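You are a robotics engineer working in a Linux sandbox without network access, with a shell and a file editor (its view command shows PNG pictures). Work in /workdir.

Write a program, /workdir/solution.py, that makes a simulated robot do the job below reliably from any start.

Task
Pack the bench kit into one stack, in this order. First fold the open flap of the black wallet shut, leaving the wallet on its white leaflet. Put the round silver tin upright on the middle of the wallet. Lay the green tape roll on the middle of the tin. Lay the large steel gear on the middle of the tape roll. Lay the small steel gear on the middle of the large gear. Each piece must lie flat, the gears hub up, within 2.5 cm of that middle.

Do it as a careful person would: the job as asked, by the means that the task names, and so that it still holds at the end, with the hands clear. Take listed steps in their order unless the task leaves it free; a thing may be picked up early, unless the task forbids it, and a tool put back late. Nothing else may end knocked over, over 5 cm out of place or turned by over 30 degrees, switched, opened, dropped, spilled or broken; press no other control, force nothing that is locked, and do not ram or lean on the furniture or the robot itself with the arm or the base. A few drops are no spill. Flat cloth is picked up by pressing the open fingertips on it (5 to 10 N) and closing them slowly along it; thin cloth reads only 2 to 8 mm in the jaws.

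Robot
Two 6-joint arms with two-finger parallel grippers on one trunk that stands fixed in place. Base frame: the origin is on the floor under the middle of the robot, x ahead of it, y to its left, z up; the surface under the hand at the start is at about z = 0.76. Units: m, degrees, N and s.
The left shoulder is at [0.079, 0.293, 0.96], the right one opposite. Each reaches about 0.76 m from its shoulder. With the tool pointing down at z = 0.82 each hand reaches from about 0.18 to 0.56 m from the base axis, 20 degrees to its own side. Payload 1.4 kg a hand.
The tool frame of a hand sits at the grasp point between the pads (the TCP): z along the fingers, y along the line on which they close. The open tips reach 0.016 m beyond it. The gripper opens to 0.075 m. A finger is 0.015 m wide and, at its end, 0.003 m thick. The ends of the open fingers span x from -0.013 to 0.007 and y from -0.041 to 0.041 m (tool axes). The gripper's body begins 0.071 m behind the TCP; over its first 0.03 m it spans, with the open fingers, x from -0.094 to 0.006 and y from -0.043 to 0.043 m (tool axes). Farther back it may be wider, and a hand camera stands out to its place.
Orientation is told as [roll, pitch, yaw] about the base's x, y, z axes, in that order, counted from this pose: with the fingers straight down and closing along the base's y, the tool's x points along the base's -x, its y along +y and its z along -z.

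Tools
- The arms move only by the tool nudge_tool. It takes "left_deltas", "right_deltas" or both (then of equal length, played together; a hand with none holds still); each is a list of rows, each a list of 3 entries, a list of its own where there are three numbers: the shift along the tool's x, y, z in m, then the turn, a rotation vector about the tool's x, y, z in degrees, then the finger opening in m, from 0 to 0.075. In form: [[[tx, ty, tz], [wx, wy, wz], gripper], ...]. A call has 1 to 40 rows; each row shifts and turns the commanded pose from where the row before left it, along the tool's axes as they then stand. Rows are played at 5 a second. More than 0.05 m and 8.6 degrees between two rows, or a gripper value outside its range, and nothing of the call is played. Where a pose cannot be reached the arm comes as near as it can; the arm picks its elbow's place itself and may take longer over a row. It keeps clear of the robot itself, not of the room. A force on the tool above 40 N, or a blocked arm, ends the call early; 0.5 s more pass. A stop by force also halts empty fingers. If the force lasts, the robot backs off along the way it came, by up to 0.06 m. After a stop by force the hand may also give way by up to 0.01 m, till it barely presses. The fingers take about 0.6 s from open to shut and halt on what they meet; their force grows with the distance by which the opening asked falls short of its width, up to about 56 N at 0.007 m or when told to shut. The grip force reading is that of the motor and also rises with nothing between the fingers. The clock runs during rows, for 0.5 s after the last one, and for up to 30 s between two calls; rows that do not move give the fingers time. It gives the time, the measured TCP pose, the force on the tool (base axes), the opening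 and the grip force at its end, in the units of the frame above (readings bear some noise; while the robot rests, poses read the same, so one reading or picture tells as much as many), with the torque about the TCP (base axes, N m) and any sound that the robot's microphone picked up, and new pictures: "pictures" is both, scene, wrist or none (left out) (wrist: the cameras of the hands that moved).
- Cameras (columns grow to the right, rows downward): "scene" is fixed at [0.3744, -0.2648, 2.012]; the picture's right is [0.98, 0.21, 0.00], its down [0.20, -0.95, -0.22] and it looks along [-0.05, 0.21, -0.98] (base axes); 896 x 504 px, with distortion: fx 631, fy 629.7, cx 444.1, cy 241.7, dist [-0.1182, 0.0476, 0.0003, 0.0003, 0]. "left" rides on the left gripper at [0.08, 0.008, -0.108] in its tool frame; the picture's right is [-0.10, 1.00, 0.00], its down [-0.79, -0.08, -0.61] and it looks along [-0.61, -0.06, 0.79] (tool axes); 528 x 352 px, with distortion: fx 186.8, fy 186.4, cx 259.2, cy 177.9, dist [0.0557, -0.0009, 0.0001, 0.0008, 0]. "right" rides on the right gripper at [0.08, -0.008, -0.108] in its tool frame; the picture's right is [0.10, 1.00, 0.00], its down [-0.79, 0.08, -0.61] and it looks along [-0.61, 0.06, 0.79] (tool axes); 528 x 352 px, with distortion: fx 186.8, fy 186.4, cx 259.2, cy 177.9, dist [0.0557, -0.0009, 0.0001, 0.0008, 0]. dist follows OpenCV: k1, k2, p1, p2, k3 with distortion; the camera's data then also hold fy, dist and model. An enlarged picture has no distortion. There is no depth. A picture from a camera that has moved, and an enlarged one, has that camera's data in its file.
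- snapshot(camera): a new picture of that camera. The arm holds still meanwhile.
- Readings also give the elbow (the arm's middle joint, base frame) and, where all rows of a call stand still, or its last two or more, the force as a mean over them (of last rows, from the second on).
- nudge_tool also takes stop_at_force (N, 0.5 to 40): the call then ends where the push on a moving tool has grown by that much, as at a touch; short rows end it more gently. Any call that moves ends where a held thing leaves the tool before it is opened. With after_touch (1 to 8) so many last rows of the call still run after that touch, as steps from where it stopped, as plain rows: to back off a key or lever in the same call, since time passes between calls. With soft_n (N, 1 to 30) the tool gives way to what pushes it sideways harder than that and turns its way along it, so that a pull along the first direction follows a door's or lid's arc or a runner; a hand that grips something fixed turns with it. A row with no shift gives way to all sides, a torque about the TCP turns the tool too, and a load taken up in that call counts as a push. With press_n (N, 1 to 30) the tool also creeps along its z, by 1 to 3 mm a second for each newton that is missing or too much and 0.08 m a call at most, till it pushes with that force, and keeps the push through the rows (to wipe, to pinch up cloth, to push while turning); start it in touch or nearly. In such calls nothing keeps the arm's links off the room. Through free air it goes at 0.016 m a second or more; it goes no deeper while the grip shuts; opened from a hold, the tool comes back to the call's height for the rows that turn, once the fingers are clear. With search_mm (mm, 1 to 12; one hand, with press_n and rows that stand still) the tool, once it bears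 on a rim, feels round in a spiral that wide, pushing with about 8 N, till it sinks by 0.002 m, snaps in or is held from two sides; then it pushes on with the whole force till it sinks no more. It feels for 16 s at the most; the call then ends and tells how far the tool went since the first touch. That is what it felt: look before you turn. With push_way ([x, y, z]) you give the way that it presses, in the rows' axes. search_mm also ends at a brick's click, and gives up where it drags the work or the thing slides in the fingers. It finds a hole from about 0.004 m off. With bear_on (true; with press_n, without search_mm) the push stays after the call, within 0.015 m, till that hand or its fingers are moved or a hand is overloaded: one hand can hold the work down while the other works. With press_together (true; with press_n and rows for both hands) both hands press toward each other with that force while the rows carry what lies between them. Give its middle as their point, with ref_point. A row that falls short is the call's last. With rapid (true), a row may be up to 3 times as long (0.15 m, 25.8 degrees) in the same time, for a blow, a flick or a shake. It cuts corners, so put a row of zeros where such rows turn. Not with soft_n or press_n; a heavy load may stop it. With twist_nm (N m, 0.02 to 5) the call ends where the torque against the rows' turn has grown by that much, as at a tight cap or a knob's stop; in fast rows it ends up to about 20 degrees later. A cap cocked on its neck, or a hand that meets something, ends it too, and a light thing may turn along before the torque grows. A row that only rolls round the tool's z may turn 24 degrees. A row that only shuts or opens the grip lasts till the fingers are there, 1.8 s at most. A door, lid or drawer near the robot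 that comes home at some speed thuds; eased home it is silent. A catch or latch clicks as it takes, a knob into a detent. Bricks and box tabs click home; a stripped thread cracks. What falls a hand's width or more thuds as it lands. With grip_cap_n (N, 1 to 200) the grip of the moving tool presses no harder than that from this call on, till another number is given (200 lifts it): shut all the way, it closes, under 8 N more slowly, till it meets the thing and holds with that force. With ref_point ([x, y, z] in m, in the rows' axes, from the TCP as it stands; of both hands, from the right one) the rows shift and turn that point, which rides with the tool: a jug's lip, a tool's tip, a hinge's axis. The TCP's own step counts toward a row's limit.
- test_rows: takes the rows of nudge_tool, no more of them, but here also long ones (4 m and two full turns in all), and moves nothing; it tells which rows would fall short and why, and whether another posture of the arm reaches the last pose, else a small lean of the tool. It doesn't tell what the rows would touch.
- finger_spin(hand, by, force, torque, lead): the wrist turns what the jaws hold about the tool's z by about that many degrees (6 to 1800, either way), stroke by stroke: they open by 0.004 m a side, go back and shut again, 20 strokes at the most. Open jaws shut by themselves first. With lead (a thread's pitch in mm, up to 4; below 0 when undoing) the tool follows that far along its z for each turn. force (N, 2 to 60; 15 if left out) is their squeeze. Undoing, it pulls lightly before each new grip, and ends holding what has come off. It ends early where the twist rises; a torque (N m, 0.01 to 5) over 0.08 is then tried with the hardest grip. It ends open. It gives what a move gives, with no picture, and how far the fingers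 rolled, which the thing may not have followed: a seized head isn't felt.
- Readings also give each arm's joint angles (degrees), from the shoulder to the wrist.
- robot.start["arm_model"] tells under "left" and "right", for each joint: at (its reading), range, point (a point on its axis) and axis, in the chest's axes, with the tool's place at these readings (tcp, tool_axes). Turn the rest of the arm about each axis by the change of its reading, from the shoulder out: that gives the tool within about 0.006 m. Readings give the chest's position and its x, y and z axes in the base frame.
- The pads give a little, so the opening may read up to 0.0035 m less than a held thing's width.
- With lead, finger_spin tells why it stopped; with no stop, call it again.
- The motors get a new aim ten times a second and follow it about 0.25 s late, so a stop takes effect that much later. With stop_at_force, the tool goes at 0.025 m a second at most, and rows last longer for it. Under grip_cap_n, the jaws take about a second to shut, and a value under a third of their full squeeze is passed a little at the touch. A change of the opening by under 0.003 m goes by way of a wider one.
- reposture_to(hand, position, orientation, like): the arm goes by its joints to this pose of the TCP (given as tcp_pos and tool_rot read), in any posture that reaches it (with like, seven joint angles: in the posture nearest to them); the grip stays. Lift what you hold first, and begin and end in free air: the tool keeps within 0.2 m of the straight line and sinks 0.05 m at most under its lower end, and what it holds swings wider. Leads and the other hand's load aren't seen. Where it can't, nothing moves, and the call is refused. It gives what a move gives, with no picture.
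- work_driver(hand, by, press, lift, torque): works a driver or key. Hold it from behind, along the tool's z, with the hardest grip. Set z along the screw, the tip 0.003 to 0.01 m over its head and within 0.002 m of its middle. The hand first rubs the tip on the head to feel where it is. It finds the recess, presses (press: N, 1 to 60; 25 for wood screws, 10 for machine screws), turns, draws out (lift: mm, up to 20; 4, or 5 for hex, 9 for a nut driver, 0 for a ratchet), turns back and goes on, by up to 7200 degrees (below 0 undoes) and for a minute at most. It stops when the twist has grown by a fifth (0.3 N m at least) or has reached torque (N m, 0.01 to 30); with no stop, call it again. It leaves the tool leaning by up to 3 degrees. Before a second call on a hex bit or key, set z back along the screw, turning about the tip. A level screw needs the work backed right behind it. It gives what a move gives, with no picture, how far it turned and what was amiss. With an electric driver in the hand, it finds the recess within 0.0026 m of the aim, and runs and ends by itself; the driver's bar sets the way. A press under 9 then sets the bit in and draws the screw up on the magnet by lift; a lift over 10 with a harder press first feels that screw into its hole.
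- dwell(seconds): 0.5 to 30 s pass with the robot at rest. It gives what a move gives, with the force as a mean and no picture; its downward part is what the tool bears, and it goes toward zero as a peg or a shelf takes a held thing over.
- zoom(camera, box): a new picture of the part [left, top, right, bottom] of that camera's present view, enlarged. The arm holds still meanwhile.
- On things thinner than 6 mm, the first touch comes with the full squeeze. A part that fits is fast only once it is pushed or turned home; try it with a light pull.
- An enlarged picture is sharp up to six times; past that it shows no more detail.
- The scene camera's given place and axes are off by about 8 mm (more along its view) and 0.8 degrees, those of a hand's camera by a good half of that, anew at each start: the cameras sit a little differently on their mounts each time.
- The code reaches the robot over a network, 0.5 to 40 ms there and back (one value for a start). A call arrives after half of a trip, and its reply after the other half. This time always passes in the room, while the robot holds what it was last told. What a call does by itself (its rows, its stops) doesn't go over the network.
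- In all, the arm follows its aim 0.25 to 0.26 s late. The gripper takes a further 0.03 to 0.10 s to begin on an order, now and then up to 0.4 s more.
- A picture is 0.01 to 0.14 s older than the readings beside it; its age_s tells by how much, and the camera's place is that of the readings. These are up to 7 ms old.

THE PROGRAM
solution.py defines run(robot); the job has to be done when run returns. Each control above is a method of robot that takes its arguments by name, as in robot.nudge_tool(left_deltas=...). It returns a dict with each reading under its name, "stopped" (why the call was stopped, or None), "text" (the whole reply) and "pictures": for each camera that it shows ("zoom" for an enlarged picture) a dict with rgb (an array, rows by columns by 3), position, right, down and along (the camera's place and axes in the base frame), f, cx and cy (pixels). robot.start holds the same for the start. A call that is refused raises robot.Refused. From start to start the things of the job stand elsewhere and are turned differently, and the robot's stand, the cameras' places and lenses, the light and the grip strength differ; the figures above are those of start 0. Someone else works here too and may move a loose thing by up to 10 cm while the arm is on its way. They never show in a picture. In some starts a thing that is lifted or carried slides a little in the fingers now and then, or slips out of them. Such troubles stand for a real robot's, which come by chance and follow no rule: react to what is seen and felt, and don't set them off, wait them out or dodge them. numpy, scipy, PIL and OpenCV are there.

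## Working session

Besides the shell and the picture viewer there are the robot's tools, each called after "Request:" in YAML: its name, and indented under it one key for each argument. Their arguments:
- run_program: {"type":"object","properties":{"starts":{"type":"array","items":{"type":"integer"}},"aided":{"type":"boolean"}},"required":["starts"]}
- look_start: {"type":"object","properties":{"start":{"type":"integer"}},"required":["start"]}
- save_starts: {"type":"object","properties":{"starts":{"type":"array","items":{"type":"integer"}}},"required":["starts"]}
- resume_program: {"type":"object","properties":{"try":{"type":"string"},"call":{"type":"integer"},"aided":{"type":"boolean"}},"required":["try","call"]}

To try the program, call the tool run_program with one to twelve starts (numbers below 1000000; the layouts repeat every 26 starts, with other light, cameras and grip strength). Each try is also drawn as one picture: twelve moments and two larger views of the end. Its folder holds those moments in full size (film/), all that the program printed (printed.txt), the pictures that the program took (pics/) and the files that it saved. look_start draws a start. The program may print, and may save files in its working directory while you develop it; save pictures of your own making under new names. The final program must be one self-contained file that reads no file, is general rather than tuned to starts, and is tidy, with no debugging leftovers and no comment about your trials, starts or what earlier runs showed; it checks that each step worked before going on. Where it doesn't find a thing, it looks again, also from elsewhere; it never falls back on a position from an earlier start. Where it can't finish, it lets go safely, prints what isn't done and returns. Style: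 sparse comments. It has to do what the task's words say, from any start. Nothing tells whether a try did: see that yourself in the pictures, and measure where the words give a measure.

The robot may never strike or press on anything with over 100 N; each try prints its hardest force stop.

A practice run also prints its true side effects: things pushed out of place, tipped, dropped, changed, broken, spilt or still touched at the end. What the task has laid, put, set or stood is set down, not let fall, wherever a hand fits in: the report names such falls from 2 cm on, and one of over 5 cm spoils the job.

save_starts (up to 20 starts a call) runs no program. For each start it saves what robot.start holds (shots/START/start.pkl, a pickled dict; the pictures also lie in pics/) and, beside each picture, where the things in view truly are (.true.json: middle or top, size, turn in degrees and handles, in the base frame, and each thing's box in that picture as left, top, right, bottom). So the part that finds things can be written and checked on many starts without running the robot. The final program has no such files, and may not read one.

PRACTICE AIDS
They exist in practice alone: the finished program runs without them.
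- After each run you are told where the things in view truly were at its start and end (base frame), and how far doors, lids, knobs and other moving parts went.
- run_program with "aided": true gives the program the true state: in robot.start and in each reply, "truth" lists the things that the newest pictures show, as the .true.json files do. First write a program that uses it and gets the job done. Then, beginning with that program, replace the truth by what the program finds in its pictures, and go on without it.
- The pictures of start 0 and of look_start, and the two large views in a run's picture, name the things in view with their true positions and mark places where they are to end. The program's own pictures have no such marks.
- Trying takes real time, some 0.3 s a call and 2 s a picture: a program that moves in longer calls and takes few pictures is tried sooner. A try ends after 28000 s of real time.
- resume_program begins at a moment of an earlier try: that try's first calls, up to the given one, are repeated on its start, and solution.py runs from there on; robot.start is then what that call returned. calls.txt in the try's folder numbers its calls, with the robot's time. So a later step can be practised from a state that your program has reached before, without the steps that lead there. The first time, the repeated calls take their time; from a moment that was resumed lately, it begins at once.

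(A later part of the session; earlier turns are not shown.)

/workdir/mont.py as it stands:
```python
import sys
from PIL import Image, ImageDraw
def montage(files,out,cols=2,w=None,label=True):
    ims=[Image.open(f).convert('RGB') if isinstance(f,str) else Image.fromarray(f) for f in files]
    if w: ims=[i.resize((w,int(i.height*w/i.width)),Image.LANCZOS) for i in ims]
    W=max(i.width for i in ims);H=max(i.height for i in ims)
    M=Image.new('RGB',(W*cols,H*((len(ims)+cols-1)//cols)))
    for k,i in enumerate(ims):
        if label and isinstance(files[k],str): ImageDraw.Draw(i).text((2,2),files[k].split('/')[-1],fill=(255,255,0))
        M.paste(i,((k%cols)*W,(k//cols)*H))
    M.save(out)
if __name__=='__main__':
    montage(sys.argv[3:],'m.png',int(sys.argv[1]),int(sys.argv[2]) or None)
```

```bash
cd /workdir && for s in 1 10 18; do echo "=== $s"; grep -vE "^\s+(move|nudge|lower|stall)" runs/035_start$s/log.txt | cut -c1-200 | head -120; done
```

```text
=== 1
fingers left 0.991 [ 0.4 -0.9 -4. ]
fingers right 0.991 [-2.2 -4.4  6.3]
scene wallet 0.927 [ 0.657 -0.061  0.77 ] yaw -81.8 angle 152.1
wallet right 0.848 off [14.  23.2 -4. ] angle 150.6 skew [-0.9 -0.1  1.1]
{'side': 'right', 'turned': 20, 'tilt': 62, 'spin': 90, 'across': 0.022, 'slant': np.float64(0.41), 'gap': 39, 'room': 11, 'low': 30, 'risk': 33.9} (0, 40, 45, -0.018, 22) 60.0
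wallet left 0.859 off [ 7.9 12.5  7. ] angle 150.3 skew [-0.2 -0.5  3.8]
drift left [11.7 18.9  0. ]
pinned [ 4.7 -2.2 -1.1] [ 6.  -2.   1.9]
viewpoint 4.46 [-42.  16. 117.] [0. 0. 0.]
wallet right 0.867 off [ 4.5 -8.2 -1. ] angle 148.3 skew [-0.07  -0.779 -0.267]
under [-0.508  0.918 -0.92 ] [-5.1 -1.2  0.9]
scene wallet 0.948 [ 0.66  -0.061  0.771] yaw -82.2 angle 21.9
wallet right 0.863 off [16.  21.6  3.1] angle 27.6 skew [2.9 0.5 1.5]
         TEXT heard: thud
pressed [3.2 1.1 4.4] [-5.  -3.6  3.3]
scene wallet 0.847 [ 0.658 -0.061  0.771] yaw -88.2 angle 32.4
wallet right 0.97 off [ 9.5 23.3  6.1] angle 0.0 skew [-0.353 -0.513 -0.845]
drift right [11.  20.9  0. ]
dragged [-6.4 -0.7  0. ] 6.5
scene wallet 0.957 [ 0.657 -0.058  0.771] yaw -87.2 angle 0.0
stacked? silver tin 0.321 [  8.3 -29.1   0. ]
found silver tin [0.52  0.13  0.747] 0.836
PLAN silver tin left 0.0 48 50
see silver tin 0.901 off [0.7 4.3 1.7] lean [-0.6 -2.3]
see silver tin 0.807 off [-0.7 -0.6  2.8] lean [-1.  -3.5]
at grip [ 0.434 -0.245 -0.745] [-4.6  1.5  2.7]
gripped 70.7
see silver tin 0.858 off [ 0.6 -1.7  0.5] lean [-0.347 -0.339]
wallet left 0.992 off [-2.9  1.9  6. ] angle 0.0 skew [1.8 2.2 2.9]
drift left [ 9.8 24.9  0. ]
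place 0 miss [ 33.9  -8.8 -38.8] tip [-1.5 -1.8]
see silver tin 0.771 off [ 1.  -1.7 -0. ] lean [-1.3 -0.4]
wallet left 0.956 off [1.9 2.6 0.1] angle 0.0 skew [1.7 2.1 3.2]
place 1 miss [  2.3   3.3 -10.3] tip [-0.5 -1.7]
see silver tin 0.78 off [ 1.7 -0.3 -1.8] lean [-0.512  0.952]
wallet left 0.974 off [ 0.495 -0.98  -0.446] angle 0.0 skew [1.6 2.  3.1]
place 2 miss [-4.2  1.7  0.5] tip [-1.2 -2.9]
scene wallet 0.974 [ 0.659 -0.058  0.771] yaw -85.8 angle 0.0
stacked? green tape roll 0.421 [ 0.7 -4.2 27.7]
stacked? silver tin 0.855 [1.4 6.5 0. ]
found green tape roll [ 0.444 -0.056  0.757] 0.865
PLAN green tape roll left 0.0 48 50
see green tape roll 0.966 off [-3.  -5.9  4.6] lean [-1.4 -1.2]
see green tape roll 0.943 off [-0.958 -0.643  0.845] lean [-1.3 -1.4]
at grip [ 0.379 -0.823  0.077] [ 0.7  0.  -0.9]
gripped 59.6
see green tape roll 0.878 off [-0.425 -0.61  -0.699] lean [-0.6 -1.5]
see silver tin 0.852 off [ 4.5 -4.   2.5] lean [-1.5 -2.2]
drift left [10.8 23.3  0. ]
place 0 miss [ 34.7 -16.3 -43.8] tip [-0.94  -0.658]
see green tape roll 0.892 off [0.011 0.382 0.318] lean [-1.  -1.2]
see silver tin 0.816 off [0.8 1.7 2.5] lean [-2.  -2.9]
place 1 miss [  0.2   0.1 -10.7] tip [-1.  -1.8]
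see green tape roll 0.853 off [ 0.003 -0.086 -0.126] lean [-0.917 -0.886]
see silver tin 0.818 off [-0.579 -0.155  0.337] lean [-2.4 -3.4]
place 2 miss [-0.881  0.301 -0.35 ] tip [-1.5 -2.5]
scene wallet 0.972 [ 0.658 -0.058  0.771] yaw -86.4 angle 0.0
stacked? large gear 0.0 [ 0.  -0.  46.7]
stacked? green tape roll 0.937 [ 5.   4.7 27.7]
      on silver tin 0.808 [ 3.4 -1.7 27.7]
found small gear [0.443 0.157 0.76 ] 0.664
found large gear [ 0.56  -0.232  0.759] 0.609
RELAY [ 0.444 -0.003  0.76 ]
PLAN large gear right 0.0 27 27
see large gear 0.696 off [ 0.081  0.727 -0.655] lean [-1.3 -0.2]
see large gear 0.806 off [-0.7  1.3  0.6] lean [-1.5 -0.3]
at grip [-0.543 -0.081 -0.743] [-2.5 -1.4  4.4]
gripped 51.1
scene wallet 0.972 [ 0.658 -0.058  0.771] yaw -86.4 angle 0.0
stacked? large gear 0.261 [-33.5  16.5  46.7]
stacked? green tape roll 0.936 [ 5.   4.7 27.7]
      on silver tin 0.828 [ 3.4 -1.7 27.7]
found large gear [ 0.455 -0.002  0.76 ] 0.602
PLAN large gear left 15.0 48 52
see large gear 0.731 off [-3.3 -3.1  2.5] lean [-0.85  -0.641]
see large gear 0.807 off [-0.532  0.758  0.736] lean [-0.872 -0.843]
at grip [-1.4 -1.2 -0. ] [-1.9  1.7  2.5]
gripped 50.3
see large gear 0.689 off [ 2.4 -2.6 -0.1] lean [-1.1 -2.6]
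see green tape roll 0.905 off [-1.1 -1.1  5.5] lean [-0.9 -1.7]
drift left [ 7.7 23.3  0. ]
place 0 miss [ 32.  -15.2 -34.3] tip [0.143 0.96 ]
see large gear 0.737 off [ 1.5 -0.1  0.1] lean [0.167 0.629]
see green tape roll 0.854 off [1.3 1.2 1.1] lean [-1.1 -1.6]
place 1 miss [ 2.6  1.2 -3.6] tip [-1.3 -2.2]
see large gear 0.771 off [-4.5  1.7  0.9] lean [0.5 1.7]
see green tape roll 0.904 off [-0.4  1.5 -1.1] lean [-1.  -1.4]
place 2 miss [ 2.6  0.9 -1.5] tip [-1.6 -3.1]
scene wallet 0.982 [ 0.657 -0.059  0.771] yaw -87.1 angle 0.0
stacked? small gear 0.476 [ 2.9 -1.6 62.7]
stacked? large gear 0.788 [ 2.6  4.1 46.7]
      on green tape roll 0.901 [-2.7 -0.4 19. ]
found small gear [0.443 0.156 0.76 ] 0.641
PLAN small gear left 0.0 48 50
see small gear 0.724 off [ 0.6 -1.5  3.5] lean [-0.4 -1.5]
see small gear 0.846 off [-0.548  0.897  0.759] lean [-0.5 -1.6]
at grip [1.2 0.1 0.6] [ 0.  -1.1  1.8]
gripped 38.9
   poor 0.0
see small gear 0.708 off [-0.8 15.3 -9. ] lean [8.8 8.7]
see large gear 0.646 off [ 1.6 -4.   4.9] lean [-0.9 -1.4]
drift left [ 7.5 20.4  0. ]
place 0 miss [ 36.7 -32.8 -25.4] tip [ -9.7 -10.1]
   poor 0.0
see small gear 0.675 off [-27.3   2.4 -12.6] lean [5.4 4.2]
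see large gear 0.776 off [0.1 3.1 1.5] lean [-0.8 -1.9]
place 1 miss [31.3 -0.2  5.7] tip [-6.2 -6.2]
   poor 0.0
see small gear 0.701 off [-15.9  14.2  -9.7] lean [3.6 6.1]
see large gear 0.757 off [1.  4.6 0.4] lean [-0.2 -2.1]
place 2 miss [ 19.  -12.7   4.1] tip [-3.7 -8.2]
   poor 0.0
see small gear 0.539 off [-16.4  -4.1 -11.3] lean [6.3 2.2]
   poor 0.0
see large gear 0.653 off [ 30.2 -14.1  13.2] lean [0.1 7.9]
   poor 0.0
see small gear 0.387 off [  6.7 -15.1  12.1] lean [11.7 20.9]
FAILED the small gear has slid too far in the fingers
scene wallet 0.983 [ 0.657 -0.059  0.771] yaw -87.1 angle 0.0
stacked? small gear 0.468 [ 2.9 -1.6 62.7]
=== 10
fingers left 0.978 [-1.2  0.7  6.1]
fingers right 0.996 [-8.3  1.   6.4]
scene wallet 0.941 [ 0.469 -0.055  0.771] yaw -168.0 angle 153.7
wallet right 0.992 off [ 13.9 -17.  -16.7] angle 149.3 skew [ 3.1 -1.9 -2.7]
drift right [20.8 -9.4 -0. ]
{'side': 'right', 'turned': 10, 'tilt': 46, 'spin': 70, 'across': 0, 'slant': np.float64(0.29), 'gap': 50, 'room': 32, 'low': 31, 'risk': 11.6} (0, 40, 45, -0.018, 41) 90.0
wallet left 0.963 off [ 22.3 -12.6   4. ] angle 149.8 skew [ 1.2  2.1 -0.8]
drift left [ 15.2 -10.    0. ]
pinned [ 2.4 -2.8 10.2] [ 1.6 -1.4  3. ]
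viewpoint 4.52 [  3. -49.  93.] [0. 0. 0.]
wallet right 0.858 off [ -1.   -0.8 -21.4] angle 140.2 skew [ 4.8 -4.  -3.5]
under [-1.4 -1.5 -2.6] [-3.2 -1.2  2. ]
scene wallet 0.994 [ 0.485 -0.052  0.771] yaw -164.5 angle 29.0
wallet right 0.995 off [-3.6 -6.1 -8. ] angle 20.9 skew [ 1.8  0.5 -3.1]
         TEXT heard: thud
pressed [ 4.2  3.4 -3.8] [3.1 1.6 4.9]
scene wallet 0.984 [ 0.49  -0.05   0.771] yaw -164.1 angle 0.0
wallet right 0.56 off [-20.7 -11.8 -19.5] angle 13.3 skew [ 1.4  0.3 -3.1]
FAILED the wallet is not where it was seen
scene wallet 0.983 [ 0.49  -0.05   0.771] yaw -164.1 angle 0.0
wallet right 0.581 off [-20.8 -14.  -20.7] angle 13.0 skew [ 1.3  0.3 -2.9]
FAILED the wallet is not where it was seen
scene wallet 0.984 [ 0.49  -0.05   0.771] yaw -164.1 angle 0.0
wallet right 0.56 off [-20.  -12.4 -19.1] angle 13.1 skew [ 1.2  0.3 -3.1]
FAILED the wallet is not where it was seen
scene wallet 0.984 [ 0.49  -0.05   0.771] yaw -164.1 angle 0.0
wallet right 0.566 off [-21.5 -12.2 -19.8] angle 13.5 skew [ 1.6  0.4 -3.1]
FAILED the wallet is not where it was seen
scene wallet 0.985 [ 0.49  -0.05   0.771] yaw -164.1 angle 0.0
wallet right 0.564 off [-19.9 -11.  -19.3] angle 13.1 skew [ 1.4  0.3 -3.1]
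FAILED the wallet is not where it was seen
scene wallet 0.986 [ 0.49  -0.05   0.771] yaw -164.1 angle 0.0
wallet right 0.563 off [-20.  -12.7 -20.8] angle 14.0 skew [ 1.4  0.4 -3.2]
FAILED the wallet is not where it was seen
scene wallet 0.984 [ 0.49  -0.05   0.771] yaw -164.1 angle 0.0
wallet right 0.578 off [-20.9 -13.5 -19.6] angle 12.3 skew [ 1.1  0.3 -3.1]
FAILED the wallet is not where it was seen
Traceback (most recent call last):
  File "/workdir/task.py", line 76, in run
    sight = self.eyes.inspect_wallet(arm, angles)
  File "/workdir/eyes.py", line 174, in inspect_wallet
    raise Failed("the wallet is not where it was seen")
arm.Failed: the wallet is not where it was seen

During handling of the above exception, another exception occurred:

Traceback (most recent call last):
  File "solution.py", line 5, in run
    try: task.run(robot)
         ~~~~~~~~^^^^^^^
  File "/workdir/task.py", line 404, in run
    job.run()
    ~~~~~~~^^
  File "/workdir/task.py", line 376, in run
    Folding(self.eyes).run()
    ~~~~~~~~~~~~~~~~~~~~~~^^
  File "/workdir/task.py", line 87, in run
    fail(error)  #D
    ~~~~^^^^^^^
  File "/workdir/dbg.py", line 22, in fail
    if FAILS[0]>=LIMIT[0]: raise KeyError('too many failures')
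                           ^^^^^^^^^^^^^^^^^^^^^^^^^^^^^^^^^^^
KeyError: 'too many failures'

=== 18
fingers left 0.987 [ 1.9 -1.7 -5.7]
fingers right 0.989 [ 1.2 -6.7 -1.7]
scene wallet 0.989 [ 0.578 -0.037  0.771] yaw -88.7 angle 159.7
wallet right 0.965 off [ -8.7 -30.3 -11.8] angle 151.0 skew [-1.7 -4.6  3.2]
drift right [  5.1 -32.1  -0. ]
{'side': 'right', 'turned': -20, 'tilt': 62, 'spin': -70, 'across': 0.022, 'slant': np.float64(0.42), 'gap': 42, 'room': 31, 'low': 26, 'risk': 16.6} (0, 40, 45, 0.018, 39) 60.0
wallet left 0.887 off [ -0.5 -22.8  13.5] angle 151.6 skew [ 0.8 -2.3 -0.4]
drift left [  4.8 -21.1   0. ]
pinned [ 2.1 -3.8 -4.3] [ 6.1 -2.4  3.1]
viewpoint 3.54 [-156.   74.   63.] [22.  7.  0.]
wallet right 0.91 off [ -2.1  -9.6 -12. ] angle 145.1 skew [ 2.8 -3.6  1.2]
under [ 0.161 -0.27  -0.15 ] [-5.8 -0.7  2.4]
scene wallet 0.987 [ 0.579 -0.031  0.771] yaw -88.2 angle 40.6
wallet right 0.892 off [-14.5   6.1  -8.1] angle 41.8 skew [ 4.8 -2.5  3.5]
         TEXT heard: thud
pressed [4.5 0.5 0.3] [-10.3  -5.2   3.1]
scene wallet 0.998 [ 0.579 -0.028  0.771] yaw -90.2 angle 0.0
wallet right 0.985 off [-14.7   1.5  -7.2] angle 0.0 skew [ 1.1 -4.   2.4]
drift right [  3.4 -25.   -0. ]
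dragged [-1.9 -8.7  0. ] 1.6
scene wallet 0.999 [ 0.578 -0.028  0.771] yaw -90.2 angle 0.0
stacked? silver tin 0.325 [-20.1  26.2   0. ]
found silver tin [0.436 0.112 0.755] 0.975
PLAN silver tin right 0.0 39 39
see silver tin 0.909 off [ -4.7   0.4 -13.9] lean [-2.1  2.8]
see silver tin 0.808 off [1.  1.9 1.6] lean [-1.9  2.3]
at grip [-0.664  0.199 -0.343] [-6.2 -5.9  1.2]
gripped 70.3
   poor 0.698
see silver tin 0.698 off [-1.6 -1.4  2.4] lean [-0.7 -1.1]
wallet right 0.987 off [-11.1  -0.2 -11. ] angle 0.0 skew [ 1.9 -4.7  2.8]
drift right [  6.  -18.5  -0. ]
place 0 miss [  38.9   28.5 -115.2] tip [-1.1  5.8]
   poor 0.71
see silver tin 0.71 off [ 2.5  2.2 -1.1] lean [-0.9  4.3]
wallet right 0.959 off [-2.5 -2.  -1.5] angle 0.0 skew [ 2.  -4.7  3.1]
place 1 miss [ -3.6  -3.2 -20.4] tip [-0.868  0.406]
see silver tin 0.809 off [-0.6 -1.2 -1.2] lean [-1.4  4.7]
wallet right 0.941 off [-3.  -1.6 -0.3] angle 0.0 skew [ 1.9 -4.5  3. ]
place 2 miss [-5.3 -2.3 -2.1] tip [-0.36   0.027]
scene wallet 0.9 [ 0.566 -0.026  0.771] yaw -97.7 angle 0.0
stacked? green tape roll 0.383 [-6.4  3.7 27.7]
stacked? silver tin 0.753 [4.5 0.5 0. ]
found large gear [ 0.451 -0.11   0.76 ] 0.61
found small gear [ 0.331 -0.109  0.76 ] 0.566
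found green tape roll [ 0.326 -0.251  0.76 ] 0.772
   blocked right 0.0 39
PLAN green tape roll left 0.0 39 39
see green tape roll 0.977 off [-11.   -4.4  14.3] lean [-4.3  1.6]
see green tape roll 0.972 off [-1.4 -0.7  1.3] lean [-4.3  1.6]
at grip [-0.  -2.1 -1.8] [ 2.9 -4.5  3.3]
gripped 60.8
see green tape roll 0.907 off [1.5 0.7 0.9] lean [ 0.073 -0.333]
see silver tin 0.8 off [-5.   2.7  6.3] lean [-3.9 -0.5]
drift left [ -1.1 -12.1   0. ]
place 0 miss [ 12.   -1.6 -47.2] tip [-4.  -0.2]
see green tape roll 0.884 off [-0.165  0.363  0.07 ] lean [-3.2 -0. ]
see silver tin 0.831 off [ 0.9 -1.4  0.3] lean [-4.7 -2.7]
place 1 miss [  0.9  -2.6 -16.1] tip [-1.5 -2.7]
see green tape roll 0.86 off [-0.103  0.113 -0.138] lean [-2.9  0.4]
see silver tin 0.83 off [ 0.2 -6.6 -3.1] lean [-5.1 -1. ]
place 2 miss [ 1.8 -5.5 -5. ] tip [-2.2 -1.3]
see green tape roll 0.832 off [-0.251 -0.169  0.205] lean [-2.9  0.5]
see silver tin 0.824 off [-2.1  1.7  2.5] lean [-4.9 -2. ]
place 3 miss [-2.7  0.7 -1.7] tip [-2.  -2.4]
scene wallet 0.816 [ 0.565 -0.026  0.771] yaw -97.4 angle 0.0
stacked? large gear 0.236 [-17.2 -22.3  46.7]
stacked? green tape roll 0.964 [ 8.2 -2.7 27.7]
      on silver tin 0.776 [ 3.8 -3.  27.7]
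found large gear [ 0.451 -0.11   0.76 ] 0.614
PLAN large gear left 0.0 39 39
see large gear 0.68 off [ -0.1 -10.6  10.2] lean [-4.   0.3]
see large gear 0.754 off [-1.9 -0.3  1.4] lean [-4.   0.4]
at grip [-1.   0.8 -0.1] [-4.4  3.7  2.9]
gripped 50.2
see large gear 0.653 off [ 0.4  1.5 -0.3] lean [0.8 1.2]
see green tape roll 0.912 off [ 2.7 -5.1  7. ] lean [-3.5 -1.2]
drift left [  0.1 -12.7   0. ]
place 0 miss [ 17.8 -13.6 -36.6] tip [-4.3 -2.4]
see large gear 0.76 off [-0.939  0.448 -0.002] lean [-2.4  0.3]
see green tape roll 0.938 off [-0.7 -0.3  1.2] lean [-3.4 -0.9]
place 1 miss [  2.   -1.  -10.4] tip [-1.1 -1.3]
see large gear 0.792 off [ 0.188 -0.     0.225] lean [-2.3  0.7]
see green tape roll 0.944 off [-3.4  1.2 -0.7] lean [-3.3 -0.5]
place 2 miss [-3.6  1.2 -0.8] tip [-1.1 -1.2]
scene wallet 0.807 [ 0.558 -0.024  0.771] yaw -95.2 angle 0.0
stacked? small gear 0.476 [11.4 -4.6 62.7]
stacked? large gear 0.871 [16.  -5.2 46.7]
      on green tape roll 0.827 [ 6.6 -2.2 19. ]
found small gear [ 0.331 -0.109  0.76 ] 0.553
PLAN small gear left 0.0 39 39
see small gear 0.709 off [ -5.7 -11.7  11.6] lean [-3.7  1.1]
see small gear 0.844 off [-0.928 -0.52   0.953] lean [-3.8  0.9]
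at grip [0.4 1.1 0.4] [-1.5  2.   2.9]
gripped 38.4
see small gear 0.665 off [ 1.7  0.7 -0.8] lean [0.002 0.528]
see large gear 0.625 off [ 1.4 -3.8  6.6] lean [-3.4 -0.7]
drift left [  0.5 -12.2   0. ]
place 0 miss [ 15.   -9.4 -38.8] tip [-3.4 -1.3]
see small gear 0.726 off [-0.323  0.099  0.324] lean [-2.5  0.6]
see large gear 0.729 off [-1.2 -0.3  0.3] lean [-3.3 -0.7]
place 1 miss [  1.5   0.2 -13.8] tip [-0.9 -1.3]
see small gear 0.791 off [-0.102  0.372  0.11 ] lean [-1.1  3.1]
see large gear 0.727 off [-4.5  3.9 -0.4] lean [-3.6 -1.2]
place 2 miss [-3.9  2.7  0.5] tip [-2.6 -4.3]
see small gear 0.743 off [-0.216 -0.088 -0.351] lean [-2.9 -0.2]
see large gear 0.712 off [-5.8  8.4  1.2] lean [-3.5 -1.1]
see small gear 0.651 off [ 0.367 -0.342 -0.079] lean [0.138 0.429]
see large gear 0.694 off [-22.9   5.7   7.4] lean [-3.4 -0.7]
drift left [-23.3  -2.    0. ]
place 3 miss [-10.6  -1.  -42.7] tip [-3.5 -1.1]
see small gear 0.739 off [-0.127  0.321  0.304] lean [-2.5  0.2]
   poor 0.0
see large gear 0.745 off [-17.2   4.   -1.7] lean [-3.7 -0.9]
see small gear 0.658 off [ 0.354 -0.386  0.106] lean [-0.306  0.512]
see large gear 0.725 off [-42.2   0.8   7.4] lean [-3.4 -1. ]
drift left [-66.9   3.5   0. ]
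place 4 miss [-31.1  -1.9 -43.2] tip [-3.1 -1.5]
see small gear 0.756 off [-0.462  0.566 -0.206] lean [-2.7  0. ]
   poor 0.0
```

```bash
cd /workdir && awk '/found small gear \[ 0.331 -0.109  0.76 \] 0.553/{f=1} f' runs/035_start18/log.txt | cut -c1-200 | head -120; ls runs/035_start18 | head -100 | tr '\n' ' '
```

```text
found small gear [ 0.331 -0.109  0.76 ] 0.553
PLAN small gear left 0.0 39 39
         move [-1.4  1.4 -3.8] [ 0.5 -0.5  1.3]  lag [-0.26  0.75 -1.01  0.09] lead [-0.2   0.73 -0.34 -0.2 ] room 71
         move [-1.2  2.4 -4.1] [ 0.9 -1.3  2.8]  lag [-0.14  0.82 -1.45  0.76] lead [-0.2   0.75 -0.34  0.2 ] room 71
         move [-1.6 -0.3 -0.6] [ 1.4 -1.2  3. ]  lag [ 0.    0.72 -0.89  0.4 ] lead [ 0.2   0.77 -0.34  0.2 ] room 71
         move [-0.7 -0.6  0.3] [ 1.7 -1.   2.9]  lag [-0.39  0.54  0.25 -0.38] lead [-0.2   0.77  0.34 -0.2 ] room 68
see small gear 0.709 off [ -5.7 -11.7  11.6] lean [-3.7  1.1]
         move [ 0.4  0.5 -0.4] [ 1.6 -1.2  3. ]  lag [-0.42  0.61 -0.07  0.11] lead [-0.2   0.8   0.34 -0.2 ] room 69
see small gear 0.844 off [-0.928 -0.52   0.953] lean [-3.8  0.9]
         nudge [-0.6  0.  -0.2] [ 1.8 -1.2  3.1]  lag [ 0.08  0.66  0.08 -0.18] lead [ 0.2   0.8   0.64 -0.7 ] room 68
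         nudge [0.4 1.1 0.4] [ 1.8 -1.2  3.1] c lag [-0.19  0.78  0.24 -0.71] lead [-0.2   0.81  0.8  -1.01] room 68
      lower 7.8(-0.2) 0.4(0.4) [0.4 1.1]
at grip [0.4 1.1 0.4] [-1.5  2.   2.9]
gripped 38.4
         move [-0.3  2.7 -3.5] [ 1.9 -2.1  4.3]  lag [-0.25 -1.22 -0.86  0.15] lead [-0.2  -0.8  -0.34  0.2 ] room 69
         move [-0.8 -0.3 -4.1] [ 2.2 -2.   5.8]  lag [-0.18  0.15 -0.18 -0.65] lead [-0.2   0.96 -0.34  0.2 ] room 38
see small gear 0.665 off [ 1.7  0.7 -0.8] lean [0.002 0.528]
see large gear 0.625 off [ 1.4 -3.8  6.6] lean [-3.4 -0.7]
drift left [  0.5 -12.2   0. ]
place 0 miss [ 15.   -9.4 -38.8] tip [-3.4 -1.3]
         move [-2.  -0.8 -3.1] [ 2.9 -1.7  6.9]  lag [-0.32  0.45 -0.05 -0.69] lead [-0.2   0.99  0.34 -0.2 ] room 37
see small gear 0.726 off [-0.323  0.099  0.324] lean [-2.5  0.6]
see large gear 0.729 off [-1.2 -0.3  0.3] lean [-3.3 -0.7]
place 1 miss [  1.5   0.2 -13.8] tip [-0.9 -1.3]
         nudge [-2.7  1.  -7.6] [ 3.8 -2.1  8. ]  lag [-0.38  0.74 -0.74 -0.26] lead [-0.33  0.99  1.49 -1.35] room 34
         nudge [-0.   0.5 -1.8] [ 3.8 -2.3  8. ]  lag [-0.33  0.72 -1.54  0.49] lead [-0.39  1.   -0.34  0.2 ] room 31
see small gear 0.791 off [-0.102  0.372  0.11 ] lean [-1.1  3.1]
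see large gear 0.727 off [-4.5  3.9 -0.4] lean [-3.6 -1.2]
place 2 miss [-3.9  2.7  0.5] tip [-2.6 -4.3]
         move [0.8 0.5 1.9] [ 3.5 -2.5  7.3]  lag [-0.16 -1.35  0.28 -1.09] lead [-0.2  -0.97  0.34 -0.2 ] room 44
see small gear 0.743 off [-0.216 -0.088 -0.351] lean [-2.9 -0.2]
see large gear 0.712 off [-5.8  8.4  1.2] lean [-3.5 -1.1]
         move [0.6 0.9 1.4] [ 3.3 -2.8  6.9]  lag [ 0.27 -1.03 -1.08 -0.09] lead [ 0.2  -0.96 -0.34  0.2 ] room 38
see small gear 0.651 off [ 0.367 -0.342 -0.079] lean [0.138 0.429]
see large gear 0.694 off [-22.9   5.7   7.4] lean [-3.4 -0.7]
drift left [-23.3  -2.    0. ]
place 3 miss [-10.6  -1.  -42.7] tip [-3.5 -1.1]
         move [0.1 0.2 0.2] [ 3.3 -2.8  6.8]  lag [-0.13  0.57  0.09 -0.92] lead [-0.2   0.93  0.34 -0.2 ] room 54
see small gear 0.739 off [-0.127  0.321  0.304] lean [-2.5  0.2]
   poor 0.0
see large gear 0.745 off [-17.2   4.   -1.7] lean [-3.7 -0.9]
         move [ 1.3 -2.7  1.7] [ 2.8 -1.9  6.2]  lag [ 0.16 -1.51  0.63 -0.48] lead [ 0.2  -0.91  0.34  0.2 ] room 55
see small gear 0.658 off [ 0.354 -0.386  0.106] lean [-0.306  0.512]
see large gear 0.725 off [-42.2   0.8   7.4] lean [-3.4 -1. ]
drift left [-66.9   3.5   0. ]
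place 4 miss [-31.1  -1.9 -43.2] tip [-3.1 -1.5]
         move [-1.  -0.7  0.6] [ 3.2 -1.7  6. ]  lag [ 0.11  0.51  0.15 -0.88] lead [ 0.2   0.85  0.34 -0.2 ] room 73
see small gear 0.756 off [-0.462  0.566 -0.206] lean [-2.7  0. ]
   poor 0.0
see large gear 0.723 off [-14.7  -0.1  -2.3] lean [-3.5 -1. ]
         move [ 1.1 -0.6  3. ] [ 2.8 -1.5  5. ]  lag [ 0.3  -0.9   0.03 -0.01] lead [ 0.2  -0.83  0.34  0.2 ] room 67
see small gear 0.669 off [ 0.432 -0.294 -0.494] lean [-0.514  0.163]
see large gear 0.631 off [-22.5  -2.7   6.3] lean [-3.2 -0.7]
drift left [-90.4   5.3   0. ]
place 5 miss [-11.3  -8.3 -45.7] tip [-2.7 -0.9]
         move [-1.1  0.8 -1.8] [ 3.2 -1.7  5.6]  lag [ 0.24  0.43 -0.07 -0.7 ] lead [ 0.2   0.81  0.34 -0.2 ] room 75
see small gear 0.766 off [-0.517  0.168  0.313] lean [-2.6  0.5]
see large gear 0.693 off [-0.872 -0.775 -0.277] lean [-3.4 -0.6]
place 6 miss [  1.2  -1.8 -15.6] tip [-0.8 -1.1]
         nudge [-4.   2.6 -7.3] [ 4.6 -2.7  7.7]  lag [ 0.19  0.35 -0.06 -1.14] lead [ 0.27  0.82  1.49 -1.35] room 75
         nudge [ 1.4 -0.9  0.3] [ 4.1 -2.3  7.6]  lag [ 0.17  0.35 -0.91  0.25] lead [ 0.22  0.83 -0.34  0.2 ] room 73
see small gear 0.796 off [0.026 0.12  0.391] lean [-0.8  2.9]
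see large gear 0.752 off [-0.41  -0.086  0.471] lean [-3.1 -0.9]
place 7 miss [-1.2  0.1 -1.6] tip [-2.4 -3.8]
         move [ 3.1 -2.3  6.3] [ 4.1 -2.3  7.6] c lag [-0.03 -0.97  0.48 -0.59] lead [ 0.11 -0.82  0.34 -0.2 ] room 73
         move [ 6.  -1.6  8.1] [ 2.  -1.8  5.5]  lag [-0.02 -0.81  0.36  0.51] lead [-0.2  -0.78  0.34  0.2 ] room 68
scene wallet 0.965 [ 0.503 -0.007  0.771] yaw -94.6 angle 0.0
stacked? small gear 0.825 [-17.4  -1.5  62.7]
      on large gear 0.761 [ 0.   0.1 16. ]
The wallet is shut and all four pieces are stacked on it.
calls.txt d01_scene.jpg d02_hand.jpg d03_hand.jpg d04_hand.jpg d05_peekoutside.jpg d06_peekunder.jpg d07_peekleave.jpg d08_scene.jpg d09_hand.jpg d10_scene.jpg d11_hand.jpg d12_scene.jpg d13_stack.jpg d14_piece.jpg d15_piece.jpg d16_piece.jpg d17_hand.jpg d18_piece.jpg d19_hand.jpg d20_piece.jpg d21_hand.jpg d22_scene.jpg d23_stack.jpg d24_stack.jpg d25_piece.jpg d26_piece.jpg d27_piece.jpg d28_piece.jpg d29_piece.jpg d30_piece.jpg d31_piece.jpg d32_piece.jpg d33_piece.jpg d34_piece.jpg d35_scene.jpg d36_stack.jpg d37_stack.jpg d38_piece.jpg d39_piece.jpg d40_piece.jpg d41_piece.jpg d42_piece.jpg d43_piece.jpg d44_piece.jpg d45_piece.jpg d46_scene.jpg d47_stack.jpg d48_stack.jpg d49_piece.jpg d50_piece.jpg d51_piece.jpg d52_piece.jpg d53_piece.jpg d54_piece.jpg d55_piece.jpg d56_piece.jpg d57_piece.jpg d58_piece.jpg d59_piece.jpg d60_piece.jpg d61_piece.jpg d62_piece.jpg d63_piece.jpg d64_piece.jpg d65_piece.jpg d66_piece.jpg d67_piece.jpg d68_piece.jpg d69_piece.jpg d70_piece.jpg d71_piece.jpg d72_piece.jpg d73_scene.jpg d74_stack.jpg film film.png log.txt pics printed.txt r01_scene.pkl r02_hand.pkl r03_hand.pkl r04_hand.pkl r08_scene.pkl r09_hand.pkl r10_scene.pkl r11_hand.pkl r12_scene.pkl r13_stack.pkl r14_piece.pkl r15_piece.pkl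 r16_piece.pkl r17_hand.pkl r18_piece.pkl r19_hand.pkl r20_piece.pkl r21_hand.pkl r22_scene.pkl r23_stack.pkl 
```

View /workdir/runs/035_start18/film.png

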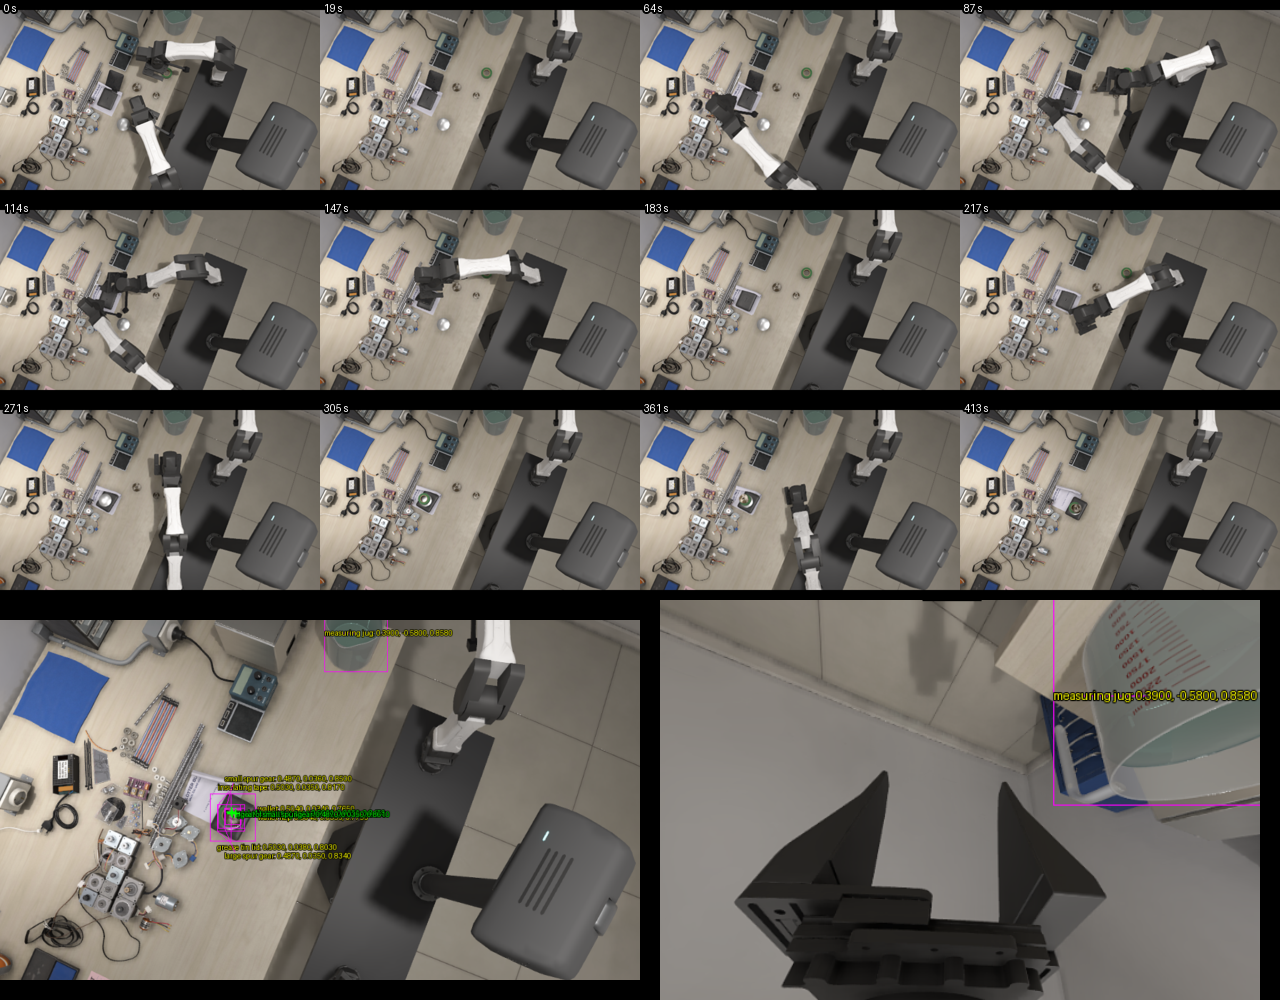

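```bash
cd /workdir && python3 mont.py 4 400 runs/035_start18/d12_scene.jpg runs/035_start18/d22_scene.jpg runs/035_start18/d35_scene.jpg runs/035_start18/d46_scene.jpg runs/035_start18/d52_piece.jpg runs/035_start18/d54_piece.jpg runs/035_start18/d56_piece.jpg runs/035_start18/d58_piece.jpg runs/035_start18/d60_piece.jpg runs/035_start18/d62_piece.jpg runs/035_start18/d64_piece.jpg runs/035_start18/d66_piece.jpg runs/035_start18/d68_piece.jpg runs/035_start18/d70_piece.jpg runs/035_start18/d72_piece.jpg runs/035_start18/d73_scene.jpg; tail -60 runs/035_start18/calls.txt | cut -c1-150
```

```text
188 321.6 s nudge_tool
189 323.2 s nudge_tool
190 324.5 s nudge_tool
191 328.9 s nudge_tool
192 328.9 s zoom
193 331.4 s nudge_tool
194 331.4 s zoom
195 332.9 s nudge_tool
196 332.9 s zoom
197 334.4 s nudge_tool
198 336.0 s nudge_tool
199 337.0 s nudge_tool
200 342.9 s nudge_tool
201 343.0 s snapshot
202 343.9 s zoom
203 344.7 s zoom
204 345.4 s test_rows
205 346.1 s reposture_to
206 353.3 s nudge_tool
207 354.4 s nudge_tool
208 355.4 s nudge_tool
209 356.3 s nudge_tool
210 357.5 s nudge_tool
211 357.5 s zoom
212 359.6 s nudge_tool
213 359.7 s zoom
214 361.4 s nudge_tool
215 362.3 s nudge_tool
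216 364.0 s nudge_tool
217 365.4 s nudge_tool
218 370.6 s nudge_tool
219 370.6 s zoom
220 373.0 s nudge_tool
221 373.1 s zoom
222 374.5 s nudge_tool
223 375.4 s nudge_tool
224 375.4 s zoom
225 377.1 s nudge_tool
226 377.1 s zoom
227 378.7 s nudge_tool
228 378.7 s zoom
229 380.9 s nudge_tool
230 380.9 s zoom
231 387.5 s nudge_tool
232 387.6 s zoom
233 390.4 s nudge_tool
234 390.4 s zoom
235 397.0 s nudge_tool
236 397.0 s zoom
237 399.3 s nudge_tool
238 399.4 s zoom
239 400.8 s nudge_tool
240 401.9 s nudge_tool
241 402.0 s zoom
242 403.4 s nudge_tool
243 404.9 s nudge_tool
244 405.9 s nudge_tool
245 412.3 s nudge_tool
246 412.3 s snapshot
247 413.0 s zoom
```

View /workdir/m.png

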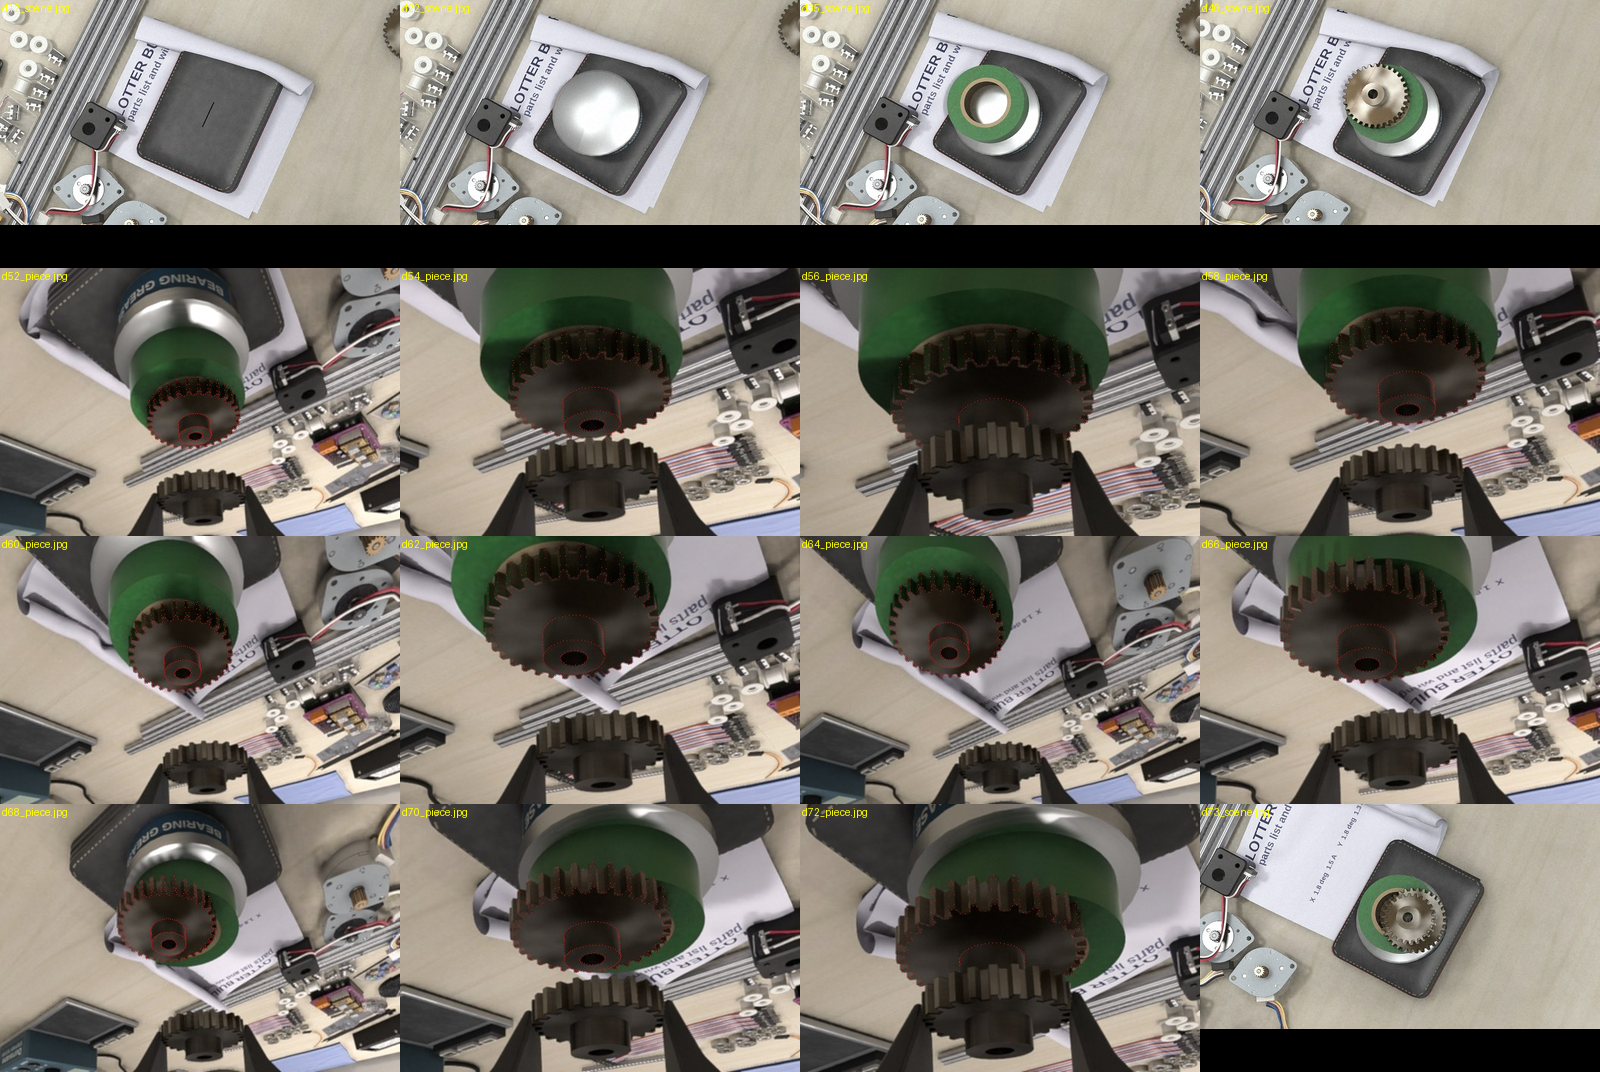

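```bash
cd /workdir && cat > t_walk.py <<'E'
import sys,re,glob,numpy as np
for d in sorted(sum([glob.glob(f'runs/{r}_start*') for r in sys.argv[1:]],[])):
    out=[];first=None
    for l in open(d+'/log.txt'):
        m=re.match(r'scene wallet ([\d.]+) \[(.*?)\] yaw ([-\d.]+) angle ([\d.]+)',l)
        if m:
            p=np.array(m[2].split(),float)[:2];yaw=float(m[3]);a=float(m[4])
            mid=p-0.055*np.array([np.cos(np.radians(yaw)),np.sin(np.radians(yaw))])
            if first is None: first=(mid,yaw)
            dl=(mid-first[0])*1e3
            c,s=np.cos(np.radians(first[1])),np.sin(np.radians(first[1]))
            t=f"({dl[0]*c+dl[1]*s:.0f},{-dl[0]*s+dl[1]*c:.0f},{(yaw-first[1]+180)%360-180:.0f}°)"
            if not out or out[-1]!=t: out.append(t)
        m=re.match(r'PLAN (\w+)',l)
        if m: out.append(m[1][:2].upper())
    print(d[5:],' '.join(out))
E
python3 t_walk.py 027 032 033 034 035
```

```text
027_start0 (0,0,0°) (7,-7,8°) (4,-7,9°) (1,-9,9°) SI (-0,-9,8°) GR (-0,-9,8°) LA (1,-9,8°) SM (1,-9,8°) SM
027_start17 (0,0,0°) (7,-7,2°) (11,-10,6°) (11,-8,6°) SI (11,-7,5°) GR (10,-8,6°) LA (10,-9,6°) SM (11,-9,6°)
027_start2 (0,0,0°) (13,0,-1°) (6,-2,-3°) SI (6,-2,-3°) GR (7,-3,-3°) LA (7,-2,-3°) SM (7,-2,-3°) SM (7,-2,-3°) SM
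027_start7 (0,0,0°) (-3,-7,6°) (-9,-12,6°) SI (-9,-13,4°) GR (-9,-12,4°) LA (-9,-13,4°) SM (-8,-12,4°)
032_start0 (0,0,0°) (-4,-6,6°) (-8,-8,7°) (-11,-10,7°) SI (-10,-10,6°) GR (-11,-9,5°) LA (-9,-8,5°) SM (-7,-10,6°)
032_start2 (0,0,0°) (6,-3,2°) (0,-3,2°) (1,-4,2°) SI (2,-4,4°) SI (2,-4,3°) SI (2,-4,4°) SI (3,-3,5°) GR (4,-4,6°) LA (0,-8,2°) SM (-2,-9,1°)
032_start3 (0,0,0°) (-5,3,-2°) (-8,7,-6°) (-10,7,-6°) SI (-10,7,-6°) SI (-16,6,2°) GR (-15,8,2°) LA (-16,9,4°) LA
032_start8 (0,0,0°) (-9,-1,2°) (-12,-2,-0°) SI (-12,-1,-0°) GR (-11,-1,-0°) LA (-10,-0,-0°) SM (-10,-0,1°)
033_start11 (0,0,0°) (5,-3,6°) (-2,-6,6°) (-3,-7,7°) SI (-2,-6,6°) GR (-2,-6,6°) LA (-2,-6,6°) LA
033_start16 (0,0,0°) (3,-1,3°) (3,5,2°) SI (2,3,2°) GR (3,4,2°) LA (4,4,2°) SM (4,4,2°)
033_start22 (0,0,0°) (-7,-1,-0°) (-8,1,-2°) SI (-9,1,-2°) GR (-9,1,-2°) LA (-9,1,-2°) LA (-9,1,-2°) LA (-8,-0,-2°) SM (-8,-0,-2°)
033_start3 (0,0,0°) (1,2,-5°) (5,6,-6°) (4,7,-6°) SI (4,7,-6°) SI (1,8,-7°) GR (3,6,-6°) LA (3,6,-6°) LA (3,6,-7°) SM
033_start4 (0,-0,0°) (-6,-8,7°) (-5,-9,6°) (-5,-7,6°) SI (-3,-8,7°) GR (-6,-6,6°) LA (-6,-5,5°) SM (-6,-4,7°)
033_start5 (0,0,0°) (4,-0,7°) (5,4,6°) SI (3,4,6°) GR (4,4,6°) LA (5,3,7°) SM (5,2,9°)
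034_start1 (0,0,0°) (-4,6,-2°) (-3,7,-3°) (0,6,-4°) SI (3,6,-4°) GR (2,5,-4°) LA (2,5,-4°) LA (2,5,-4°) LA (2,5,-4°) LA (2,5,-4°) LA (2,5,-4°) LA (2,5,-4°) LA
034_start10 (-0,0,0°) (-16,0,2°) (-19,3,-0°) (-19,5,-2°) SI (-17,3,-0°) SI (-17,3,1°) SI (-17,1,2°) SI (-15,2,2°) SI (-15,3,1°) SI
034_start11 (0,0,0°) (-5,-6,1°) (-3,-5,1°) (-4,-5,2°) SI (-3,-4,2°) GR (-2,-5,2°) LA (-2,-4,1°) SM (-2,-4,-0°)
034_start12 (0,0,0°) (13,-1,-1°) (11,-1,-4°) SI (11,-2,-4°) GR (10,-2,-6°) LA (11,-1,-6°) SM (11,-1,-6°)
034_start13 (0,-0,0°) (-67,-23,19°) (-60,-36,6°)
034_start9 (0,0,0°) (-8,7,-5°) (-11,13,-7°) (-11,12,-7°) SI (-11,11,-6°) GR (-11,13,-7°) LA (-10,13,-6°) SM (-11,13,-5°)
035_start1 (0,0,0°) (0,3,-0°) (0,7,-6°) (-3,6,-5°) SI (-3,6,-4°) GR (-3,6,-5°) LA (-3,6,-5°) LA (-2,5,-5°) SM (-2,5,-5°) SM (-2,6,-6°)
035_start10 (-0,0,0°) (-16,-3,4°) (-21,-4,4°)
035_start13 (0,-0,0°) (5,-7,6°) (2,-10,7°) SI (-6,-14,3°) GR (-4,-14,2°) LA (-4,-13,1°) SM (-5,-13,1°)
035_start14 (0,0,0°) (2,-2,4°) (-1,-4,4°) SI (0,-4,4°) GR (0,-4,4°) LA (-1,-3,4°) SM (-1,-3,4°)
035_start15 (0,0,0°) (-1,-2,2°) (-11,-5,2°) (-7,-3,2°) SI (-7,-3,2°) SI (-7,-2,2°) GR (-7,-2,2°) LA (-6,-0,3°) SM (-6,-0,3°) SM (-6,0,3°)
035_start18 (0,0,0°) (-6,1,0°) (-9,3,-2°) (-9,2,-2°) SI (-11,-3,-9°) GR (-11,-4,-9°) LA (-13,-13,-6°) SM (-31,-69,-6°)
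035_start19 (0,0,0°) (1,-1,3°) (3,-4,4°) (3,-6,4°) SI (3,-6,4°) GR (4,-6,4°) LA (5,-6,4°) SM (4,-6,4°)
035_start21 (0,0,0°) (7,-9,2°) (4,-10,3°) SI (4,-10,3°) GR (4,-10,3°) LA (6,-10,4°) SM (5,-9,4°)
```

```bash
cd /workdir && python3 mont.py 4 480 runs/035_start18/d01_scene.jpg runs/035_start18/d02_hand.jpg runs/035_start18/d03_hand.jpg runs/035_start18/d04_hand.jpg runs/035_start18/d05_peekoutside.jpg runs/035_start18/d06_peekunder.jpg runs/035_start18/d07_peekleave.jpg runs/035_start18/d08_scene.jpg runs/035_start18/d09_hand.jpg runs/035_start18/d11_hand.jpg runs/035_start18/d17_hand.jpg runs/035_start18/d21_hand.jpg
```

```text
(no output)
```

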